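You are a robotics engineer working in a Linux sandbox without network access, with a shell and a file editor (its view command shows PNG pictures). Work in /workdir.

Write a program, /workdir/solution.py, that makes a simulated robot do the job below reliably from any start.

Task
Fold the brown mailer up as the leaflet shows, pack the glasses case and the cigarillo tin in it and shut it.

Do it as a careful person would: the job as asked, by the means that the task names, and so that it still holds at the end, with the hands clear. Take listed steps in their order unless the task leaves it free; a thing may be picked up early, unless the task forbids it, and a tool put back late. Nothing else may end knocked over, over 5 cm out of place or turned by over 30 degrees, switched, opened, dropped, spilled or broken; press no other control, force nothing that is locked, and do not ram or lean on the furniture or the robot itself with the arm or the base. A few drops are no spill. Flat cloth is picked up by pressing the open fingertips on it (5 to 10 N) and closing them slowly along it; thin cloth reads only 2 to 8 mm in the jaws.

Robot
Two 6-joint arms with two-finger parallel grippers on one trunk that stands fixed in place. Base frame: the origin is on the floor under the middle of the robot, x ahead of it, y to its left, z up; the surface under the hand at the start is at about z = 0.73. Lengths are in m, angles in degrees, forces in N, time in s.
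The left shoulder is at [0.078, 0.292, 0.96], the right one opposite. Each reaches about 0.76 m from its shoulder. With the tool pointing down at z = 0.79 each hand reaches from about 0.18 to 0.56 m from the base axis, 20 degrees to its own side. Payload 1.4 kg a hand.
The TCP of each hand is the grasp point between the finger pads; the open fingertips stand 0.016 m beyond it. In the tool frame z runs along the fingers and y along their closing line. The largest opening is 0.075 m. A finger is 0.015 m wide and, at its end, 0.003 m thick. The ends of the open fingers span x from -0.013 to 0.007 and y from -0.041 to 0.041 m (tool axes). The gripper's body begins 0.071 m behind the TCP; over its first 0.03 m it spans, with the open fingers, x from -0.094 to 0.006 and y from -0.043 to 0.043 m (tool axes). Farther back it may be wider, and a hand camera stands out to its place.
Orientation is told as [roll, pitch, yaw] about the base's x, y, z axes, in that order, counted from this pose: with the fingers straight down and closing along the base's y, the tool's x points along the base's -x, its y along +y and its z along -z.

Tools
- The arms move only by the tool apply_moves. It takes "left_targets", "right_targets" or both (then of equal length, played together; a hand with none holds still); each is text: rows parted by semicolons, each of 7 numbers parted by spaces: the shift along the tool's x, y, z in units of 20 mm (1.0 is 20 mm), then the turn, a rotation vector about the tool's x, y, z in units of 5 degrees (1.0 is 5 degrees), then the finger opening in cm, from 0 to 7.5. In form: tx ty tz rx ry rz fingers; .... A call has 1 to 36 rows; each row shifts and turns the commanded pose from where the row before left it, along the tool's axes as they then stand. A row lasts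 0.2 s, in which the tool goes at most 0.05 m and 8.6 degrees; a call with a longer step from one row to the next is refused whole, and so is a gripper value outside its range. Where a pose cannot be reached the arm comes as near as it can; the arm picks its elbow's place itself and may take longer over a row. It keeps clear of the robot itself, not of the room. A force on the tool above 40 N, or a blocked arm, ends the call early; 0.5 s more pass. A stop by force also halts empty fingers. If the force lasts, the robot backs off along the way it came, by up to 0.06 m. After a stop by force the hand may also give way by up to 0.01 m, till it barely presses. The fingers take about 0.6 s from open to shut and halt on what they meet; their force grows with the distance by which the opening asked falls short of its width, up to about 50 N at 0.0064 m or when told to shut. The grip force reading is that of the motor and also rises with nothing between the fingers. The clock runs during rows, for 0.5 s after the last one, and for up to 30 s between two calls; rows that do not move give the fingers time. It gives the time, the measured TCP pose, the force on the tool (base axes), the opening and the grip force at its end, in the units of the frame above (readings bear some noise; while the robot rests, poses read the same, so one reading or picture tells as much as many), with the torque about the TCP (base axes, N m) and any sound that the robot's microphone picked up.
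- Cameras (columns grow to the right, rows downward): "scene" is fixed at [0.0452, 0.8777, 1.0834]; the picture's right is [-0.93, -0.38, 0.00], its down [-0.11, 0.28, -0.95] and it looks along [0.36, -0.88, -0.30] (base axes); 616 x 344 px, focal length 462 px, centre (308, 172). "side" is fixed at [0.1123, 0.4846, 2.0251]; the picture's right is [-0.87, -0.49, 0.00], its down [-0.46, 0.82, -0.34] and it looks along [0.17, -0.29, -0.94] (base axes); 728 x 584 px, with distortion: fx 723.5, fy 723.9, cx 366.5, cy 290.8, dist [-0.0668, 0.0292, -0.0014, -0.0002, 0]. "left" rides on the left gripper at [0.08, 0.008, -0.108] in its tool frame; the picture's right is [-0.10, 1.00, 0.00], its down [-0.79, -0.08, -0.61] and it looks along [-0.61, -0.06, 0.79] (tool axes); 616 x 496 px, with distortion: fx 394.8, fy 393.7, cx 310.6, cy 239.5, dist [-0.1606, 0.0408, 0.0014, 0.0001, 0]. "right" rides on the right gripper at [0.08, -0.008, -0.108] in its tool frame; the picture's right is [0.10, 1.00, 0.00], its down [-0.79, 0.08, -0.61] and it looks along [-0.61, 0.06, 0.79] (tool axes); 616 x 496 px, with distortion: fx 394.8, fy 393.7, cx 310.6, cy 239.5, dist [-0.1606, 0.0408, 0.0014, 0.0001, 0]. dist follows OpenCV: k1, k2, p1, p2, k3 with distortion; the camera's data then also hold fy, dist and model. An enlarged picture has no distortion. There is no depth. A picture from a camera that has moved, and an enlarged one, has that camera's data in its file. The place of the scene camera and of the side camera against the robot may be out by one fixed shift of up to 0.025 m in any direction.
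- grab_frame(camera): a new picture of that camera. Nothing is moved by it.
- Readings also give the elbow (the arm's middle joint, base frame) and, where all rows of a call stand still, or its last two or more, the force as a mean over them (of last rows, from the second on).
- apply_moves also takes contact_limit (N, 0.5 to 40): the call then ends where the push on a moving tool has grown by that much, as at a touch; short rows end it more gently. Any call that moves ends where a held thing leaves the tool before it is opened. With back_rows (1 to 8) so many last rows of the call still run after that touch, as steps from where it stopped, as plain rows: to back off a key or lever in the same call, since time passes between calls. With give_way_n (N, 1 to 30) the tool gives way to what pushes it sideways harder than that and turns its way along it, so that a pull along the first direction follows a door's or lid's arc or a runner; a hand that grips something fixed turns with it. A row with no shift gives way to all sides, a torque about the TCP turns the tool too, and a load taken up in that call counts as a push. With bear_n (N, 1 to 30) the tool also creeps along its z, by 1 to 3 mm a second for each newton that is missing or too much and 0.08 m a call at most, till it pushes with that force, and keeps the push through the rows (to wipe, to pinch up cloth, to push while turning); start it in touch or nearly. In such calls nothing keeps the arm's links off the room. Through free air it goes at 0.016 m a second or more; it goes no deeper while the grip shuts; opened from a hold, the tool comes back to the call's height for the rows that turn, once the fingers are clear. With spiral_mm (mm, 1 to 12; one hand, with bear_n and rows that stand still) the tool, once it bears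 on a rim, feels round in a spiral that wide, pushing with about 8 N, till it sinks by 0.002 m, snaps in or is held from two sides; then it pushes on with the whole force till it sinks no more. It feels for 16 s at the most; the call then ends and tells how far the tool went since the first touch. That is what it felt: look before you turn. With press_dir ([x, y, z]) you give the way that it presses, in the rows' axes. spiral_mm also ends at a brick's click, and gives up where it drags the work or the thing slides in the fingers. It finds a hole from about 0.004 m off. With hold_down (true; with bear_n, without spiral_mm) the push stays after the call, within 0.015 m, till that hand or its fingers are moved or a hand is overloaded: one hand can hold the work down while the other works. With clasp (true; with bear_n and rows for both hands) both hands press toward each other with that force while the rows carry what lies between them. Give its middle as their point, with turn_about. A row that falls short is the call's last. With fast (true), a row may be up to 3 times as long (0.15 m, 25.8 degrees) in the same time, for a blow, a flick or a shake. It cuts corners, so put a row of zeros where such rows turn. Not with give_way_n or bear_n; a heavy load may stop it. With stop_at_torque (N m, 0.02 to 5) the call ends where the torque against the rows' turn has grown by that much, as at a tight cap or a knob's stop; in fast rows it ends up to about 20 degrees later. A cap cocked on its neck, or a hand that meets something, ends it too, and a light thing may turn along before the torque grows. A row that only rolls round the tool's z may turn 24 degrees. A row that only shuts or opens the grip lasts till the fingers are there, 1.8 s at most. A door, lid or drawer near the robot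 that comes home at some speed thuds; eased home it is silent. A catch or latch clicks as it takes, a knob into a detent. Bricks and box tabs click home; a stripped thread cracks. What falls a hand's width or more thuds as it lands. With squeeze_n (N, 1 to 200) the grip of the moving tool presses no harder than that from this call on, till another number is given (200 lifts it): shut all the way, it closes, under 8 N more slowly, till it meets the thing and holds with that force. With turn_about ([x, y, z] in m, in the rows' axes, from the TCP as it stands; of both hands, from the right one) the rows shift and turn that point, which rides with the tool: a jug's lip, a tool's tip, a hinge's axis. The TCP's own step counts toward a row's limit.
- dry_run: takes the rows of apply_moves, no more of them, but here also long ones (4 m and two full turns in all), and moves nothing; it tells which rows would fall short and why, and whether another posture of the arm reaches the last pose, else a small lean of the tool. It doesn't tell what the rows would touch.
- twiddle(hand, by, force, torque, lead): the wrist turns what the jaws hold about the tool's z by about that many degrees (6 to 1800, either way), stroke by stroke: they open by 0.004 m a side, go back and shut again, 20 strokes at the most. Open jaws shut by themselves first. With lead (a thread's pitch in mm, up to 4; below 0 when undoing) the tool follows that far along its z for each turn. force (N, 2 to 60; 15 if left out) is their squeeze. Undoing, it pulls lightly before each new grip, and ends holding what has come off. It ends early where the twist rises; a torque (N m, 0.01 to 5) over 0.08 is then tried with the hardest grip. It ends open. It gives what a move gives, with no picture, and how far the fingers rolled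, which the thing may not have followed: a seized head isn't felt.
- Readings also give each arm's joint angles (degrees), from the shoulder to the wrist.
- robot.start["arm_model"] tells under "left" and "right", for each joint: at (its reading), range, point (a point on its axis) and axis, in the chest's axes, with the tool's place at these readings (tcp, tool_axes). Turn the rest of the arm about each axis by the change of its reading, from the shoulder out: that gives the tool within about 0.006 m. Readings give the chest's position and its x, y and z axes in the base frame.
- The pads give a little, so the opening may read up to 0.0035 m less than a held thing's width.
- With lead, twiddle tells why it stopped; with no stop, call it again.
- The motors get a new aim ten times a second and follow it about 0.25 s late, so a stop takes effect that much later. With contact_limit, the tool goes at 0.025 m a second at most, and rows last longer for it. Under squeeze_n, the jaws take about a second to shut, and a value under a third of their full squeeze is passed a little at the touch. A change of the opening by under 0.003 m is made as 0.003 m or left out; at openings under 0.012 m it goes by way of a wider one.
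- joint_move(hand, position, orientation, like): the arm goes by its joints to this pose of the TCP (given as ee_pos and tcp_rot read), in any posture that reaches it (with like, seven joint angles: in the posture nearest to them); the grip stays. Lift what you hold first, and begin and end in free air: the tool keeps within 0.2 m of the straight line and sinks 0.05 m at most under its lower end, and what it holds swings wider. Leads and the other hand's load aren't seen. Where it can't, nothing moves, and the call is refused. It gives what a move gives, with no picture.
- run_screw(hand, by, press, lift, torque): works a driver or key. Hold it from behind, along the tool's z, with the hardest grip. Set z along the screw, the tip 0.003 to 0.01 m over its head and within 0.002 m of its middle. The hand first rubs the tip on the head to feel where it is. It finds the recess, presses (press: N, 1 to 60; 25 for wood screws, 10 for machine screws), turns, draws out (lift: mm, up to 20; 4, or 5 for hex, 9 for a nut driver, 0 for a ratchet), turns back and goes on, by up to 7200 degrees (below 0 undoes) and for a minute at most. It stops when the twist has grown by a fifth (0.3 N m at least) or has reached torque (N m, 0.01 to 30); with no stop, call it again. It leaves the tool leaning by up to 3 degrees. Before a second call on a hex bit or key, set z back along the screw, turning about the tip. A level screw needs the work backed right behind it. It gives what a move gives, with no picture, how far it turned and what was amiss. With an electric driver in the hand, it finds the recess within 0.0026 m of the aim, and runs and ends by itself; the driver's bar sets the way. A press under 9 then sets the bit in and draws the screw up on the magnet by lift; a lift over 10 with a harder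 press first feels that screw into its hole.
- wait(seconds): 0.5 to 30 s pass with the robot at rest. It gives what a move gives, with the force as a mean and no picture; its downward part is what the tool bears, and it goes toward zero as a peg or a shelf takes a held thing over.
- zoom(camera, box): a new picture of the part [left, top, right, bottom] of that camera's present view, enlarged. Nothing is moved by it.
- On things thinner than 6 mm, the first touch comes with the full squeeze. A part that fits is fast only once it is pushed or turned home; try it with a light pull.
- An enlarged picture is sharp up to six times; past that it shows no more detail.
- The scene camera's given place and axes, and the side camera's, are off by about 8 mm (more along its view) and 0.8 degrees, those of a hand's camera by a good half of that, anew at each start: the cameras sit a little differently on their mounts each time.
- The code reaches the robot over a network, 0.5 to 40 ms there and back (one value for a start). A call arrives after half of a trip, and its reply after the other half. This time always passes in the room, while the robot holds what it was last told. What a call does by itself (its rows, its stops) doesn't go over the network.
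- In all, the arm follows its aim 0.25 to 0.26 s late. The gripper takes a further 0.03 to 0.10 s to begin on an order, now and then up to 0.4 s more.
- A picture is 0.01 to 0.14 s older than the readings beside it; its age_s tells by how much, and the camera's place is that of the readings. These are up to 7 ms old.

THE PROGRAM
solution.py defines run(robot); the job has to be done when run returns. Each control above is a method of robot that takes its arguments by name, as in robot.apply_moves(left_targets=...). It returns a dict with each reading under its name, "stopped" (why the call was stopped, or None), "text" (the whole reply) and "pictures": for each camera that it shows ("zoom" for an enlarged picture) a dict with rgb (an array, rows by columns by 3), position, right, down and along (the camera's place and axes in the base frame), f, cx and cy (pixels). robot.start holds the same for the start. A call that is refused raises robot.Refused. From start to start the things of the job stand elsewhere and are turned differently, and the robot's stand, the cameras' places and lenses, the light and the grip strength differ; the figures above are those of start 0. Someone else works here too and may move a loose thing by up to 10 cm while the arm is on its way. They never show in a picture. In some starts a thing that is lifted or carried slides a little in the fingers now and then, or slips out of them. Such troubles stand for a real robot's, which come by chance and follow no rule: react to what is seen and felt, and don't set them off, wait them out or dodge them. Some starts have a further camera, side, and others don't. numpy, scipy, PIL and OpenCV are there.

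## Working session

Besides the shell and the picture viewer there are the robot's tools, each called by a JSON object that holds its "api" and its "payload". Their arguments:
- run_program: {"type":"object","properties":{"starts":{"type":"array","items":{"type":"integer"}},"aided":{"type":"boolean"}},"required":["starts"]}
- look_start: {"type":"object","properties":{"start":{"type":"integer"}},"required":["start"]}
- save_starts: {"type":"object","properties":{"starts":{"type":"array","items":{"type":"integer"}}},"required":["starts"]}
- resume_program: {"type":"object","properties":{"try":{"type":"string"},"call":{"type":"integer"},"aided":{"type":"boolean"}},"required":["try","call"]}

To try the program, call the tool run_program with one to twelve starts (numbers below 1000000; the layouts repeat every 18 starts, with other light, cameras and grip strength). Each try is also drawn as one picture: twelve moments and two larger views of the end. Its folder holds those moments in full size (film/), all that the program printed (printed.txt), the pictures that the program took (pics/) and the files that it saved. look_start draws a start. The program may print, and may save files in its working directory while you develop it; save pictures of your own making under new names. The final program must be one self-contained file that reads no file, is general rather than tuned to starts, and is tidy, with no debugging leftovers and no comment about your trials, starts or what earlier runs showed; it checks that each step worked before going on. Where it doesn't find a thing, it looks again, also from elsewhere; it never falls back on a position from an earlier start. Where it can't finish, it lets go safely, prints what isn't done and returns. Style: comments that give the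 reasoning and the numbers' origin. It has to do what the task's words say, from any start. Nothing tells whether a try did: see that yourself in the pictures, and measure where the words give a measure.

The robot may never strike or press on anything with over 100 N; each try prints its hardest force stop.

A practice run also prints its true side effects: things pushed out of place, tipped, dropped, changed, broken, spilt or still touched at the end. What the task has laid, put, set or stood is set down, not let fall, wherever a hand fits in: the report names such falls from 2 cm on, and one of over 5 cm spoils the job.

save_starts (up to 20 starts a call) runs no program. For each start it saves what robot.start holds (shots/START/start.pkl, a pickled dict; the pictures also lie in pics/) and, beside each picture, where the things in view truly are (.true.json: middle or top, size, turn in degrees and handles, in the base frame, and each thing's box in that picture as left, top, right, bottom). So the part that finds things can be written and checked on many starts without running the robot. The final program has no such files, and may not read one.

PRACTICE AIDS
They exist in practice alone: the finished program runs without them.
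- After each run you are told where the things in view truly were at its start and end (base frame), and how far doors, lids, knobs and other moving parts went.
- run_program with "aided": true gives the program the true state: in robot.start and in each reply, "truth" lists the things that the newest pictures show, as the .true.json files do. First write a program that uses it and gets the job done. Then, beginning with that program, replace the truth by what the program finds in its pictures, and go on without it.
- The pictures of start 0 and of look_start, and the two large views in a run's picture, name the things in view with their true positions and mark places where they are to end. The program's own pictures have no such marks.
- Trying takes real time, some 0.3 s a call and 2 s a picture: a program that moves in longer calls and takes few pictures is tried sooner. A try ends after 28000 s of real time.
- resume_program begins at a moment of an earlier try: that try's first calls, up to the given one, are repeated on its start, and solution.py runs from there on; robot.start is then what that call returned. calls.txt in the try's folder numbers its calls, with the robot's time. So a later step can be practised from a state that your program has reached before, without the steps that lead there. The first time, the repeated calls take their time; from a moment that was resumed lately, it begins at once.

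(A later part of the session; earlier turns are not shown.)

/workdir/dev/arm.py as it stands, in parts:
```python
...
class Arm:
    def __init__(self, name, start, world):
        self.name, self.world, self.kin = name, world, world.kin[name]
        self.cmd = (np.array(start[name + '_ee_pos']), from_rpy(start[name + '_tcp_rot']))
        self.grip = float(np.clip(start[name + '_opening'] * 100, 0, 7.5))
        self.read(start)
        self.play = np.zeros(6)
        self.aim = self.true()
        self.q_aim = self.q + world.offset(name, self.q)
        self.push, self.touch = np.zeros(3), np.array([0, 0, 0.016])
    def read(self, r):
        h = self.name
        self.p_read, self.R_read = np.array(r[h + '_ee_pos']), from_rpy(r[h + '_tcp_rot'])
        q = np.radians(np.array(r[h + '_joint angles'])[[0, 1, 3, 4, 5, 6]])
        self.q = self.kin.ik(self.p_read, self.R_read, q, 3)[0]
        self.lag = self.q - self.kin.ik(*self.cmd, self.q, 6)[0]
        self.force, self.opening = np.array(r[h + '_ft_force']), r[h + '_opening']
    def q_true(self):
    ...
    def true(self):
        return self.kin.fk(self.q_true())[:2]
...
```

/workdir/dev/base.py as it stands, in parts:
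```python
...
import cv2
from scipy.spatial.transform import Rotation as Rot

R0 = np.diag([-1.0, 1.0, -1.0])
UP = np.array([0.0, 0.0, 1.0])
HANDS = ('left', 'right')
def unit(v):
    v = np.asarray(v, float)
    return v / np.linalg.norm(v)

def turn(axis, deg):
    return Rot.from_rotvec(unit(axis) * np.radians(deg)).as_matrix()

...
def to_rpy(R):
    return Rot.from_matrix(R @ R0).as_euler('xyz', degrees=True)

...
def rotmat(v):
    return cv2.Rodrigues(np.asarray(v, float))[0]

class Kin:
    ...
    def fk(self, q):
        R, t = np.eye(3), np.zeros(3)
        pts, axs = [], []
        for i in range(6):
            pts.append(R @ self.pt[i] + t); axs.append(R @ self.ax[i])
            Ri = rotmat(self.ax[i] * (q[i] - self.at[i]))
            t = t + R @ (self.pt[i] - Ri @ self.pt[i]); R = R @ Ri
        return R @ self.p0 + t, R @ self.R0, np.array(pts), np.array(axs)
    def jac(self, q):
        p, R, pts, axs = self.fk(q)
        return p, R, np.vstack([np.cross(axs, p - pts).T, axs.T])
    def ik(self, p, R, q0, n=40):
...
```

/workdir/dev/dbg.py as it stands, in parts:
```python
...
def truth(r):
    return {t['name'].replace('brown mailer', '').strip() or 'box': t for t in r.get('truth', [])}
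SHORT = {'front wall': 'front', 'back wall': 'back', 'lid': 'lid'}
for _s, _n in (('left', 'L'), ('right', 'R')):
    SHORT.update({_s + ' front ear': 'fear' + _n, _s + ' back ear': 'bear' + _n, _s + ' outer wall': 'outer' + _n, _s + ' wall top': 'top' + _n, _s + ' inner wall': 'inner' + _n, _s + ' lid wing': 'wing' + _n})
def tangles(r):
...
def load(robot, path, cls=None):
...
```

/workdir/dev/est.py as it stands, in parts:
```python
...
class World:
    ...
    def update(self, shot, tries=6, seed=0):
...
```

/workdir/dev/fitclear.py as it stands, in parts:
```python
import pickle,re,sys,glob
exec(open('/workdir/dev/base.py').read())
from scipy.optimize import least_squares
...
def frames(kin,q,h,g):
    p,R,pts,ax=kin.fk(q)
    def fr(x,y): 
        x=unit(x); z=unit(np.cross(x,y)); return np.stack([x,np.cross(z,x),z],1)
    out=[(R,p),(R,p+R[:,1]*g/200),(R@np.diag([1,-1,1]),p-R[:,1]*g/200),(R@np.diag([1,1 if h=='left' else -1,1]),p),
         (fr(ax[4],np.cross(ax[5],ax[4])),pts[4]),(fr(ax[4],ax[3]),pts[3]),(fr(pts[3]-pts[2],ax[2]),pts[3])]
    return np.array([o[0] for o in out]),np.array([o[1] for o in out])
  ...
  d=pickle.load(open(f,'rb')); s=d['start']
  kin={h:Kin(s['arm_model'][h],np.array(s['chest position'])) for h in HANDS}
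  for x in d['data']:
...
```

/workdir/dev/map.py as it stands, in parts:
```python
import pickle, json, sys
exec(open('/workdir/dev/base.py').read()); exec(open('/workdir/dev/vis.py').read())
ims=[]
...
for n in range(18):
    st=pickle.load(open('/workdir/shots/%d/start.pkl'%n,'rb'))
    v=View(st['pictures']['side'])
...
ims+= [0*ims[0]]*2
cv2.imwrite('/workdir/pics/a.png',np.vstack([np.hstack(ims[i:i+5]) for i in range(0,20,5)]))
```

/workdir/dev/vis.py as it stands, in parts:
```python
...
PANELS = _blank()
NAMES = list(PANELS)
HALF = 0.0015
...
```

```bash
cd /workdir
cat > dev/sim.py <<'E'
"""My own practice model of the cell (from my measurements), with the robot's call interface."""
import mujoco, pickle, json, glob, numpy as np, cv2
exec(open('/workdir/dev/base.py').read()); exec(open('/workdir/dev/vis.py').read())
from scipy.spatial import ConvexHull
HINGES = NAMES[1:]
LENGTH = dict(front=190, back=190, lid=175, flap=164, fear=62, bear=62, outer=118, top=112, inner=112, wing=105)
LONG = {'front': 'front wall', 'back': 'back wall', 'lid': 'lid', 'flap': 'flap'}
for s_, n_ in (('left', 'L'), ('right', 'R')):
    LONG.update({'fear' + n_: s_ + ' front ear', 'bear' + n_: s_ + ' back ear', 'outer' + n_: s_ + ' outer wall', 'top' + n_: s_ + ' wall top', 'inner' + n_: s_ + ' inner wall', 'wing' + n_: s_ + ' lid wing'})
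S = lambda a: ' '.join('%.6g' % x for x in np.ravel(a))
def boxv(x, y, z): return np.array([(a, b, c) for a in x for b in y for c in z], float)
def cyl(c, ax, r, a, b, n=10):
    ax = unit(ax); e = unit(np.cross(ax, [0.3, 0.5, 0.8])); f = np.cross(ax, e)
    return np.array([np.array(c) + ax * t + r * (e * np.cos(k) + f * np.sin(k)) for t in (a, b) for k in np.arange(n) * 2 * np.pi / n])
def finger():
    L = [(16, -6.5, 5.5, 3, 3), (-7, -28.5, 6, 6.5, 5), (-32, -52, 6, 15, 6), (-52, -79, 6, 22, 10)]
    lv = lambda z, a, b, tb, ta: [(a, 0, z), (b, 0, z), (a, ta, z), (b, tb, z)]
    return [np.array(lv(*a) + lv(*b), float) for a, b in zip(L, L[1:])] + [boxv((-94, 6), (0, 24), (-52, -69))]
class Refused(Exception): pass
class Sim:
    Refused = Refused
    def __init__(self, start=8, box=None, k=0.0005, seed=0, mu=0.5, muf=1.0, err=0.0, neg=100, lock=True):
        st = self.st = pickle.load(open('/workdir/shots/%d/start.pkl' % start, 'rb'))
        T = {}
        for f in glob.glob('/workdir/shots/%d/pics/*.true.json' % start):
            T.update({t['name']: t for t in json.load(open(f))['things']})
        self.rng = rng = np.random.default_rng(seed)
        b = T['brown mailer']; box = box or (*b['centre'][:2], b['yaw'] + 90)
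        self.kin = {h: Kin(st['arm_model'][h], np.array(st['chest position'])) for h in HANDS}
        self.shape, meshes = {}, []
        def G(name, v, col, extra):
            meshes.append('<mesh name="%s" vertex="%s"/>' % (name, S(v))); self.shape[name] = (np.array(v), col)
            return '<geom name="%s" type="mesh" mesh="%s" %s/>' % (name, name, extra)
        def panel(n):
            P = PANELS[n]; poly = P['poly'].copy()
            if P['parent']:
                d = np.abs(np.cross(P['axis'], np.c_[poly, 0 * poly[:, 0]] - P['at'])[:, 2])
                out = np.cross(P['axis'], UP)[:2] * -1
                poly[d < 1e-4] += out * 0.001
            if n.startswith('inner'): poly[:, 1] = np.clip(poly[:, 1], -0.2372, 0.2372)
            if n == 'base': poly = poly * [0.98, 0.99]
            v = np.array([(*p, z) for p in poly for z in (-HALF, HALF)])
            col = (110, 160, 205) if not n[:4] in ('fear', 'bear', 'wing') else (90, 190, 190)
            s = G(n, v, col, 'density="170" contype="1" conaffinity="7" friction="%g"' % mu)
            if P['parent']:
                kk = k * LENGTH[n.rstrip('LR')] * rng.uniform(1 - 4 * err * 0.05, 1 + 4 * err * 0.05)
                s = '<joint name="%s" pos="%s" axis="%s" stiffness="%g" damping="%g" armature="2e-5" range="%g 172"/>' % (n, S(P['at']), S(P['axis']), kk, kk * 0.04, -neg) + s
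            return s + ''.join('<body name="%s">%s</body>' % (c, panel(c)) for c in NAMES if PANELS[c]['parent'] == n)
        w = '<geom name="table" type="plane" size="2 2 .1" pos="0 0 .73" friction="%g" contype="0" conaffinity="7"/>' % mu
        w += '<body name="base" pos="%g %g .7315" euler="0 0 %g"><freejoint name="box"/>%s</body>' % (*box, panel('base'))
        for n, col, m in (('grey parts board', (90, 90, 90), 0), ('glasses case', (160, 80, 30), 0.08), ('cigarillo tin', (40, 40, 190), 0.05)):
            t = T[n]; v = boxv(*[(-s / 2, s / 2) for s in t['size']]); key = n.split()[-1]
            w += '<body name="%s" pos="%s" euler="0 0 %g">%s%s</body>' % (key, S(np.array(t['centre']) + [0, 0, 0.0005 * (m > 0)]), t['yaw'], '<freejoint/>' * (m > 0), G(key, v, col, 'mass="%g" friction=".5" contype="1" conaffinity="7"' % (m or 1)))
        w += G('beam', boxv((-0.1, 0.145), (-0.45, 0.45), (0.80, 0.89)), (70, 70, 70), 'contype="0" conaffinity="7"')
        act = eq = ''
        for i, h in enumerate(HANDS):
            K = self.kin[h]; ex = 'mass="0.02" contype="%d" conaffinity="%d" friction="%%g"' % (2 << i, 1 + (4 >> i))
            col = (75, 60, 60) if i == 0 else (60, 60, 80)
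            tool = lambda v: K.p0 + np.array(v) / 1000 @ K.R0.T
            cam = boxv(*[(-12.5, 12.5)] * 3) @ turn([0, 1, 0], -38).T + [88, 8 - 16 * i, -118]
            parts = [[], [cyl(K.pt[1], K.pt[2] - K.pt[1], 0.03, 0.05, 0.26, 6)], [cyl(K.pt[3], K.pt[2] - K.pt[3], 0.03, 0.03, 0.22, 6)],
                     [cyl(K.pt[3], K.ax[3], 0.036, -0.032, 0.032), cyl(K.pt[4], K.ax[4], 0.03, -0.003, 0.052), np.r_[cyl(K.pt[4], K.ax[4], 0.025, -0.005, 0.005), cyl(K.pt[3], K.ax[4], 0.025, 0.02, 0.03)]],
                     [tool(cyl([-44, 0, 0], [0, 0, 1], 29, -130, -192))],
                     [tool(v) for v in (boxv((-90, 4), (-43, 43), (-70, -85)), cyl([-44, 0, 0], [0, 0, 1], 29, -85, -129), boxv((-97, -75), (-13, 13), (-85, -108)), cam, boxv((-20, 80), (-4, 4), (-112, -120)))]]
            s = ''
            for j in range(6):
                kp = (80, 80, 80, 10, 10, 10)[j]; fr = kp * np.radians((0.4, 1.1, 0.75, 0.7, 0.65, 0.6)[j]) * rng.uniform(1 - 0.2 * err, 1 + 0.2 * err)
                s += '<body name="%s%d" gravcomp="1"><inertial pos="%s" mass="%g" diaginertia=".001 .001 .001"/><joint name="%s%d" pos="%s" axis="%s" armature="%g" frictionloss="%g" solreffriction=".004 1" solimpfriction=".9999 .9999 .001"/>' % (
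                    h, j, S(K.pt[min(j + 1, 5)]), (0.3, 0.6, 0.5, 0.3, 0.3, 0.4)[j], h, j, S(K.pt[j]), S(K.ax[j]), 0.03 if j < 3 else 0.004, fr)
                s += ''.join(G('%s_%d%d' % (h, j, n), v, col, ex % 0.5) for n, v in enumerate(parts[j]))
                act += '<position joint="%s%d" kp="%g" kv="%g"/>' % (h, j, kp, kp * 0.1)
            for sg, nm in ((1, 'p'), (-1, 'm')):
                s += '<body name="%sf%s" gravcomp="1"><joint name="%sf%s" type="slide" axis="%s" range="-.001 .0375" armature="1" damping="60"/>' % (h, nm, h, nm, S(sg * K.R0[:, 1]))
                s += ''.join(G('%s_f%s%d' % (h, nm, n), tool(v * [1, sg, 1]), col, ex % muf) for n, v in enumerate(finger())) + '</body>'
            act += '<position joint="%sfp" kp="30000" forcerange="-100 100"/>' % h
            eq += '<joint joint1="%sfp" joint2="%sfm" solref=".004 1" solimp=".999 .999 .001"/>' % (h, h)
            w += s + '</body>' * 6
        for sd in 'LR':
            eq += '<joint name="lock%s" joint1="inner%s" joint2="top%s" polycoef="3.1416 -1 0 0 0" active="false"/><joint name="lockb%s" joint1="outer%s" polycoef="1.5708 0 0 0 0" active="false"/>' % ((sd,) * 5)
        excl = ''.join('<exclude body1="%sfp" body2="%sfm"/>' % (h, h) for h in HANDS) + ''.join('<exclude body1="outer%s" body2="inner%s"/>' % (s, s) for s in '')
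        xml = '<mujoco><option timestep=".002" integrator="implicitfast" cone="elliptic" impratio="10" tolerance="1e-7"/><default><geom solref=".005 1" solimp=".995 .999 .001"/></default><asset>%s</asset><worldbody>%s</worldbody><actuator>%s</actuator><equality>%s</equality><contact>%s</contact></mujoco>' % (''.join(meshes), w, act, eq, excl)
        m = self.m = mujoco.MjModel.from_xml_string(xml); d = self.d = mujoco.MjData(m)
        adr = lambda n: m.joint(n).qposadr[0]
        self.hq = np.array([adr(n) for n in HINGES]); self.peak = np.zeros(16); self.relax = np.zeros(16)
        self.jq = {h: [adr('%s%d' % (h, j)) for j in range(6)] for h in HANDS}; self.fq = {h: [adr(h + 'fp'), adr(h + 'fm')] for h in HANDS}
        self.off = {h: np.zeros(6) for h in HANDS}
        self.cmd, self.qc, self.grip, self.squeeze = {}, {}, {}, {h: 50 for h in HANDS}
        for i, h in enumerate(HANDS):
            K = self.kin[h]; self.qc[h] = K.at.copy(); self.cmd[h] = K.fk(K.at)[:2]; self.grip[h] = 0.075
            d.qpos[self.fq[h]] = 0.0375; d.ctrl[7 * i + 6] = 0.0375
        self.faces = {}
        for n, (v, col) in self.shape.items():
            H = ConvexHull(v); fs = []
            for e in np.unique(np.round(H.equations, 4), axis=0):
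                p = v[np.abs(v @ e[:3] + e[3]) < 1.5e-4]; c = p - p.mean(0)
                if len(p) < 3: continue
                a = unit(c[0]); fs.append((p[np.argsort(np.arctan2(c @ np.cross(e[:3], a), c @ a))], e[:3]))
            self.faces[n] = fs
        self.gname = [m.geom(i).name for i in range(m.ngeom)]
        self.lock, self.frames, self.every, self.touch, self.sound = lock, [], None, {}, []
        self.advance(0.1); self.start = dict(self.reply(), arm_model=st['arm_model'], pictures={}, **{'chest position': st['chest position']})
    def __getstate__(self): return vars(self)
    def advance(self, T, aim=None):
        m, d = self.m, self.d; n = max(1, int(round(T / 0.02))); c0 = d.ctrl.copy()
        for k in range(n):
            for i, h in enumerate(HANDS):
                if aim and h in aim: d.ctrl[7 * i:7 * i + 6] = c0[7 * i:7 * i + 6] + (aim[h] - self.kin[h].at + self.off[h] - c0[7 * i:7 * i + 6]) * (k + 1) / n
                now = d.qpos[self.fq[h][0]]; g = self.grip[h] / 2 - 0.0005 * (self.grip[h] == 0); c = d.ctrl[7 * i + 6]
                d.ctrl[7 * i + 6] = max(np.clip(g, c - 0.0013, c + 0.0013), now - 2 * self.squeeze[h] / 30000 - (0.0003 if d.qvel[m.joint(h + 'fp').dofadr[0]] < -0.003 else 0))
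            mujoco.mj_step(m, d, 10)
            th = np.degrees(d.qpos[self.hq]); rest = np.degrees(m.qpos_spring[self.hq])
            self.peak = np.maximum(self.peak, np.abs(th))
            fwd = np.maximum(27.5, 0.47 * self.peak); e = th - rest
            new = np.clip(rest, th - fwd, th + 27.5); e = th - new
            new += (np.maximum(e - 0.85 * fwd, 0) + np.minimum(e + 0.85 * 27.5, 0)) * 0.02 / 1.7
            m.qpos_spring[self.hq] = np.radians(new)
            A = dict(zip(HINGES, th))
            for sd in 'LR':
                if self.lock and not d.eq_active[m.equality('lock' + sd).id] and abs(A['outer' + sd] - 90) < 6 and A['outer' + sd] + A['top' + sd] + A['inner' + sd] > 266:
                    d.eq_active[[m.equality('lock' + sd).id, m.equality('lockb' + sd).id]] = 1; self.sound.append('click')
            if k % 5 == 0:
                f = np.zeros(6); tot = {}
                for ci in np.nonzero((m.geom_contype[d.contact.geom1] > 1) | (m.geom_contype[d.contact.geom2] > 1) | (m.geom_bodyid[d.contact.geom1] > 1))[0]:
                    c = d.contact[ci]; mujoco.mj_contactForce(m, d, ci, f)
                    key = tuple(sorted((self.gname[c.geom1], self.gname[c.geom2]))); tot[key] = tot.get(key, 0) + f[0]
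                for key, v in tot.items():
                    if v > 0.05: self.touch[key] = max(self.touch.get(key, 0), v)
            if self.every and int(round(d.time / 0.02)) % int(self.every / 0.02) == 0: self.frames.append(self.snap())
    def snap(self, tag=''): return (self.d.time, self.d.xpos.copy(), self.d.xmat.copy(), tag)
    def angles(self): return dict(zip(HINGES, np.degrees(self.d.qpos[self.hq])))
    def pose(self, name='base'):
        b = self.d.body(name); R = b.xmat.reshape(3, 3)
        return b.xpos.copy(), np.degrees(np.arctan2(R[1, 0], R[0, 0])), np.degrees(np.arccos(min(1, R[2, 2])))
    def touched(self):
        s = ' '.join('%s/%s:%.1f' % (*k, v) for k, v in self.touch.items()).replace('left_', 'L').replace('right_', 'R'); self.touch = {}
        return s
    def reply(self, text='', stopped=None):
        r = dict(time_s=self.d.time, text=text + ' '.join(self.sound), stopped=stopped, pictures={}); self.sound = []
        for i, h in enumerate(HANDS):
            K = self.kin[h]; q = self.d.qpos[self.jq[h]] + K.at - self.off[h]; p, R, J = K.jac(q)
            w = -np.linalg.solve(J.T, self.d.actuator_force[7 * i:7 * i + 6])
            r.update({h + '_ee_pos': p, h + '_tcp_rot': to_rpy(R), h + '_ft_force': w[:3], h + '_opening': max(0, self.d.qpos[self.fq[h]].sum()), h + '_grasp_force': max(0, -self.d.actuator_force[7 * i + 6] / 2),
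                      h + '_joint angles': np.degrees(np.insert(q, 2, 0))})
        p, yaw, tilt = self.pose()
        r['truth'] = [dict(name='brown mailer', centre=list(np.round(p, 4)), yaw=round(yaw - 90, 1), tilt=round(tilt, 1))] + [dict(name='brown mailer ' + LONG[n], now=a, centre=[0, 0, 0], local=1) for n, a in self.angles().items()]
        for n, full in (('case', 'glasses case'), ('tin', 'cigarillo tin')):
            p, yaw, tilt = self.pose(n); r['truth'].append(dict(name=full, centre=list(p), yaw=yaw, tilt=tilt))
        return r
    def apply_moves(self, left_targets=None, right_targets=None, squeeze_n=None, **kw):
        rows = {h: np.array([r.split() for r in t.split(';')], float) for h, t in zip(HANDS, (left_targets, right_targets)) if t}
        text = ''
        for h in rows:
            if squeeze_n: self.squeeze[h] = min(50, squeeze_n)
        for i in range(len(next(iter(rows.values())))):
            aim = {}
            for h, r in rows.items():
                p, R = self.cmd[h]; self.cmd[h] = (p + R @ r[i, :3] * 0.02, R @ rotmat(np.radians(r[i, 3:6] * 5)))
                aim[h], e = self.kin[h].ik(*self.cmd[h], self.qc[h], 10); self.qc[h] = aim[h]; self.grip[h] = r[i, 6] / 100
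                if e > 0.003: text = h + ' hand out of reach'
            self.advance(0.2, aim)
        self.advance(0.5)
        return self.reply(text)
    def wait(self, seconds):
        self.advance(seconds); return self.reply()
    def draw(self, fr, eye, at, half, size=300):
        """Orthographic z-buffer drawing."""
        z = unit(np.array(at) - eye); x = unit(np.cross(z, UP if abs(z[2]) < 0.99 else [1, 0, 0])); C = np.stack([x, np.cross(z, x), z], 1); s = size / 2 / half
        im = np.full((size, size, 3), 235, np.uint8); zb = np.full((size, size), 1e9, np.float32)
        for n, fs in self.faces.items():
            b = self.m.geom(n).bodyid[0]; R, t = fr[2][b].reshape(3, 3), fr[1][b]
            if n == 'beam' or n[-3:] in ('_10', '_20'): continue
            for p, nr in fs:
                nc = R @ nr @ C
                if nc[2] > -0.02: continue
                P = (p @ R.T + t - at) @ C * s + [size / 2, size / 2, 0]
                lo = np.clip(np.floor(P[:, :2].min(0)).astype(int), 0, size); hi = np.clip(np.ceil(P[:, :2].max(0)).astype(int) + 1, 0, size)
                if (hi <= lo).any(): continue
                mk = np.zeros((hi[1] - lo[1], hi[0] - lo[0]), np.uint8); q = np.round((P[:, :2] - lo) * 16).astype(np.int32)
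                cv2.fillConvexPoly(mk, q, 1, shift=4); cv2.polylines(mk, [q], True, 2, shift=4)
                D = np.clip(P[0, 2] - (nc[0] * (np.arange(lo[0], hi[0])[None] - P[0, 0]) + nc[1] * (np.arange(lo[1], hi[1])[:, None] - P[0, 1])) / nc[2], P[:, 2].min(), P[:, 2].max())
                Z, I = zb[lo[1]:hi[1], lo[0]:hi[0]], im[lo[1]:hi[1], lo[0]:hi[0]]
                k = (mk > 0) & (D < Z); Z[k] = D[k]; col = np.array(self.shape[n][1]) * (0.85 + 0.35 * abs(R @ nr @ unit([-0.4, 0.3, 0.85]))) * (1.5 if '_' in n else 1)
                I[k] = np.minimum(col, 255); I[k & (mk == 2)] = col * 0.45
        cv2.putText(im, '%.1f %s' % (fr[0], fr[3]), (2, 12), 0, 0.42, (0, 0, 200), 1)
        return im
    def film(self, frames, views=((-1, 0.7, 0.7),), at=(0, 0, 0.06), half=0.2, cols=6, size=260, path='/workdir/pics/a.png'):
        b = self.m.body('base').id; rows = []
        for a in range(0, len(frames), cols):
            for e in views:
                r = []
                for fr in frames[a:a + cols]:
                    R = frames[0][2][b].reshape(3, 3); R = rotmat(UP * np.arctan2(R[1, 0], R[0, 0])); c = np.r_[frames[0][1][b][:2], 0.73] + R @ at
                    r.append(self.draw(fr, c + R @ e, c, half, size))
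                rows.append(np.hstack(r + [r[0] * 0] * (cols - len(r))))
        cv2.imwrite(path, np.vstack(rows))
E
cat > /tmp/t.py <<'E'
import sys,time; sys.path.insert(0,'/workdir/dev')
from sim import *
s=Sim(8); t=time.time(); s.wait(5); print(time.time()-t, s.d.ncon, s.angles(), s.pose())
s.film([s.snap()],views=((-1,.7,.7),(0,0,1)),half=0.45,cols=1,size=500)
E
python3 /tmp/t.py
```

```text
0.33353590965270996 55 {'front': np.float64(7.428949801907123e-07), 'back': np.float64(1.926362170436245e-06), 'lid': np.float64(-1.7232498074280442e-05), 'flap': np.float64(1.1274036079722259e-05), 'fearL': np.float64(5.041519395092501e-06), 'bearL': np.float64(6.0198973077516475e-05), 'outerL': np.float64(-1.3111692275001906e-06), 'topL': np.float64(3.581212342641312e-05), 'innerL': np.float64(-0.00011108724588714035), 'wingL': np.float64(4.979243983300924e-05), 'fearR': np.float64(2.571266857967561e-05), 'bearR': np.float64(-4.739575741682623e-06), 'outerR': np.float64(-1.3576376143491258e-06), 'topR': np.float64(3.99369893037266e-05), 'innerR': np.float64(-6.37807126945169e-05), 'wingR': np.float64(4.4954478919897104e-05)} (array([0.42799998, 0.01499999, 0.73149992]), np.float64(-26.00000208940872), np.float64(0.0))
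```

```bash
cd /workdir/dev && cp arm.py arm_old.py && cat > body.py <<'E'

FINGER = np.array([(0, 1.5, 12, 5), (-1, 3, -2, 7), (-14, 3, -2, 7), (-2, 5, -18, 8), (-16, 5, -18, 8), (-30, 4, -18, 7), (-4, 8, -36, 11),
                   (-24, 8, -36, 10), (-46, 5, -36, 9)] + [(x, 12, -58, 14) for x in (-6, -25, -44, -63, -83)]) / 1000
PALM = np.array([(x, y, -77, 14) for x in (-8, -44, -80) for y in (-32, 0, 32)] + [(-44, 0, z, 31) for z in (-100, -125, -150, -175)]
                + [(-86, 0, -97, 18), (88, 0, -118, 26)] + [(x, 0, -116, 9) for x in (0, 18, 36, 54)]) / 1000
BEAM = np.array([[-0.2, -0.48, 0.78], [0.147, 0.48, 0.892]])

def balls(kin, q, grip):
    p, R, pts, axs = kin.fk(q)
    f = FINGER + [0, grip / 200, 0, 0]
    hand = np.vstack([f, f * [1, -1, 1, 1], PALM])
    arch = np.cross(unit(pts[3] - pts[2]), axs[2]) * 0.03
    limb = [(*(pts[4] + axs[4] * 0.012), 0.035), (*(pts[4] + axs[4] * 0.034), 0.036), (*((pts[3] + pts[4]) / 2 + axs[4] * 0.035), 0.032), (*pts[3], 0.046), (*pts[2], 0.045)]
    limb += [(*(pts[3] + (pts[2] - pts[3] + arch) * t), 0.033) for t in (0.17, 0.33, 0.5, 0.67, 0.83)]
    limb += [(*(pts[2] + (pts[1] - pts[2]) * t), 0.036) for t in (0.2, 0.4)]
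    return np.vstack([np.column_stack([hand[:, :3] @ R.T + p, hand[:, 3]]), limb])

def apart(a, b):
    return (cdist(a[:, :3], b[:, :3]) - a[:, 3:] - b[:, 3]).min()

def off_box(centres, radii, low, high):
    return (np.linalg.norm(np.maximum(np.maximum(low - centres, centres - high), 0), axis=-1) - radii).min()
E
sed -i 's/^from scipy.spatial.transform import Rotation as Rot/from scipy.spatial.distance import cdist\nfrom scipy.spatial.transform import Rotation as Rot/' base.py
cat > /tmp/t.py <<'E'
import pickle,re
for f in 'base body'.split(): exec(open('/workdir/dev/%s.py'%f).read())
d=pickle.load(open('/workdir/runs/014_start8/clear.pkl','rb')); s=d['start']
kin={h:Kin(s['arm_model'][h],np.array(s['chest position'])) for h in HANDS}
for mode in (0,1):
  out=[]
  for x in d['data']:
    fix=x['fix']; mov='left' if fix=='right' else 'right'
    m=re.match(mov+r' hand would fall short: row [\d, ]+\(row (\d+): the arm would meet the other arm; short by ([\d.]+) m and ([\d.]+)',x['text'])
    if m and int(m[1])>4 and '\n' not in x['text'].strip():
        k=int(m[1])-3-float(m[2])/0.01
        if k<0 or float(m[2])>0.02: continue
        i=int(k); q=x['qs'][i]+(k-i)*(x['qs'][min(i+1,33)]-x['qs'][i])
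        g=x['g'] if mode else (7.5,7.5)
        a,b=balls(kin[fix],x['qa'],g[0]),balls(kin[mov],q,g[1]); D=cdist(a[:,:3],b[:,:3])-a[:,3:]-b[:,3]
        out.append((D.min()*1000,*np.unravel_index(D.argmin(),D.shape)))
  out=np.array(out); print(np.percentile(out[:,0],[1,5,25,50,75,95,99,100]).round()); print(out[np.argsort(-out[:,0])[:14]].round().astype(int).tolist())
E
python3 /tmp/t.py
```

```text
[-37. -30. -17.  -8.   5.  33.  41.  45.]
[[45, 47, 23], [45, 47, 23], [41, 50, 47], [41, 47, 27], [39, 47, 27], [39, 47, 25], [37, 41, 23], [37, 27, 19], [36, 47, 26], [35, 47, 41], [34, 47, 48], [33, 47, 47], [33, 41, 47], [33, 41, 47]]
[-35. -30. -16.  -5.  12.  35.  54.  60.]
[[60, 47, 34], [57, 50, 31], [56, 47, 31], [53, 47, 34], [47, 47, 28], [45, 47, 23], [45, 50, 50], [41, 50, 47], [41, 47, 27], [40, 41, 27], [39, 47, 34], [37, 41, 23], [36, 47, 26], [35, 47, 34]]
```

```bash
cd /workdir/dev && cat > /tmp/t.py <<'E'
import pickle,re
from scipy.optimize import least_squares
for f in 'base body'.split(): exec(open('/workdir/dev/%s.py'%f).read())
np.set_printoptions(suppress=True,precision=0,linewidth=200)
d=pickle.load(open('/workdir/runs/014_start8/clear.pkl','rb')); s=d['start']
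kin={h:Kin(s['arm_model'][h],np.array(s['chest position'])) for h in HANDS}
rows=[]
def fr(k,q):
    p,R,pts,ax=k.fk(q); return balls(k,q,7.5)*1000,np.stack([ax[4],ax[3],np.cross(ax[4],ax[3])],1),pts[3]*1000,q
for x in d['data']:
    fix=x['fix']; mov='left' if fix=='right' else 'right'
    m=re.match(mov+r' hand would fall short: row [\d, ]+\(row (\d+): the arm would meet the other arm; short by ([\d.]+) m and ([\d.]+)',x['text'])
    if m and int(m[1])>4 and '\n' not in x['text'].strip():
        k=int(m[1])-3-float(m[2])/0.01
        if k<0 or float(m[2])>0.02: continue
        i=int(k); q=x['qs'][i]+(k-i)*(x['qs'][min(i+1,33)]-x['qs'][i])
        rows.append((fr(kin[fix],x['qa']),fr(kin[mov],q)))
for a,b in rows:
    D=cdist(a[0][:,:3],b[0][:,:3])-a[0][:,3:]-b[0][:,3]
    if D.min()>25:
        i,j=np.unravel_index(D.argmin(),D.shape)
        if j in(47,48,50) and i not in (47,48,50): a,b,i,j=b,a,j,i
        print(round(D.min()),i,j,(b[0][j,:3]-a[2])@a[1],b[0][j,3],np.degrees(a[3][3:]))
E
python3 /tmp/t.py
```

```text
45 47 23 [-107.  -17.   25.] 14.0 [ 69. 107. -31.]
32 47 48 [-125.   33.   75.] 36.0 [  6. 113.  46.]
39 47 25 [-109.   21.   98.] 14.0 [ 64. 108. -26.]
33 47 47 [-116.   53.   74.] 35.0 [ 38. 108.  85.]
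34 47 48 [-113.   35.   24.] 36.0 [ 72. 109.  10.]
27 47 27 [-80.  14. 127.] 14.0 [ 42. 105. -86.]
33 47 13 [-92.  44.  51.] 14.0 [ 70. 102. -73.]
37 41 23 [-108.   -4.  149.] 14.0 [ 40.  89. -13.]
45 47 23 [-115.  -21.   46.] 14.0 [ 56. 128. -81.]
41 50 47 [  29. -117.   18.] 35.0 [47. 90. 16.]
33 47 41 [-107.    3.  107.] 18.0 [ 34. 109. -85.]
36 47 26 [-95.  23. 119.] 14.0 [ 15. 118.  93.]
39 47 27 [-114.   -5.   92.] 14.0 [ 67. 110. -89.]
35 47 41 [-98.  49.  57.] 18.0 [ 77. 121. -46.]
28 47 42 [-111.    1.   42.] 26.0 [ 46.  91. -55.]
41 47 27 [-112.   26.   89.] 14.0 [ 21. 123.  42.]
33 47 41 [-107.  -26.   97.] 18.0 [ 22. 118. -44.]
37 27 19 [-120.   -2.  177.] 7.0 [ 52.  89. -47.]
27 24 25 [ -42. -100. -156.] 14.0 [ 24.  86. -14.]
27 47 13 [-87.  47.  81.] 14.0 [ 48. 107.  16.]
31 47 48 [-126.   18.   95.] 36.0 [ 38. 118.  81.]
```

```bash
cd /workdir/dev && python3 - <<'E'
s=open('body.py').read()
s=s.replace("""    arch = np.cross(unit(pts[3] - pts[2]), axs[2]) * 0.03
""","""    arch = np.cross(unit(pts[3] - pts[2]), axs[2]) * 0.03
    out = axs[4] * np.sign(axs[4] @ (pts[4] - pts[3]))
""").replace("axs[4] * 0.0","out * 0.0")
open('body.py','w').write(s)
E
cat > /tmp/t.py <<'E'
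import pickle,re
for f in 'base body'.split(): exec(open('/workdir/dev/%s.py'%f).read())
d=pickle.load(open('/workdir/runs/014_start8/clear.pkl','rb')); s=d['start']
kin={h:Kin(s['arm_model'][h],np.array(s['chest position'])) for h in HANDS}
print(kin['right'].ax.round(2))
for mode in (0,1):
  out=[]
  for x in d['data']:
    fix=x['fix']; mov='left' if fix=='right' else 'right'
    m=re.match(mov+r' hand would fall short: row [\d, ]+\(row (\d+): the arm would meet the other arm; short by ([\d.]+) m and ([\d.]+)',x['text'])
    if m and int(m[1])>4 and '\n' not in x['text'].strip():
        k=int(m[1])-3-float(m[2])/0.01
        if k<0 or float(m[2])>0.02: continue
        i=int(k); q=x['qs'][i]+(k-i)*(x['qs'][min(i+1,33)]-x['qs'][i])
        g=x['g'] if mode else (7.5,7.5)
        a,b=balls(kin[fix],x['qa'],g[0]),balls(kin[mov],q,g[1]); D=cdist(a[:,:3],b[:,:3])-a[:,3:]-b[:,3]
        out.append((D.min()*1000,*np.unravel_index(D.argmin(),D.shape)))
  out=np.array(out); print(np.percentile(out[:,0],[1,5,25,50,75,95,99,100]).round()); print(out[np.argsort(-out[:,0])[:14]].round().astype(int).tolist());print(out[np.argsort(out[:,0])[:14]].round().astype(int).tolist())
E
python3 /tmp/t.py
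```

```text
[[ 0.    0.    1.  ]
 [-0.07  1.    0.  ]
 [-0.07  1.    0.  ]
 [-0.07  1.    0.  ]
 [-1.   -0.07  0.  ]
 [ 0.   -0.01 -1.  ]]
[-37. -30. -18.  -9.  -1.   4.   7.  10.]
[[10, 50, 9], [10, 49, 23], [7, 50, 41], [7, 50, 19], [7, 47, 13], [7, 45, 14], [7, 50, 27], [6, 50, 48], [6, 48, 13], [5, 39, 27], [5, 48, 6], [5, 48, 14], [4, 28, 0], [4, 48, 13]]
[[-41, 42, 38], [-39, 37, 25], [-37, 42, 37], [-36, 37, 42], [-34, 38, 42], [-33, 42, 37], [-33, 42, 37], [-33, 42, 37], [-33, 42, 37], [-32, 42, 41], [-32, 37, 42], [-32, 33, 42], [-31, 41, 41], [-30, 37, 23]]
[-35. -30. -17.  -9.   0.  14.  29.  33.]
[[33, 50, 19], [31, 48, 6], [30, 50, 30], [29, 50, 34], [27, 49, 28], [23, 48, 30], [19, 48, 30], [18, 48, 36], [16, 48, 36], [16, 42, 0], [16, 48, 34], [15, 48, 36], [14, 48, 31], [14, 48, 27]]
[[-41, 42, 38], [-37, 42, 37], [-36, 37, 42], [-34, 38, 42], [-33, 42, 37], [-33, 42, 37], [-33, 42, 37], [-33, 42, 37], [-32, 42, 41], [-32, 37, 42], [-32, 33, 42], [-31, 41, 41], [-30, 37, 23], [-30, 42, 38]]
```

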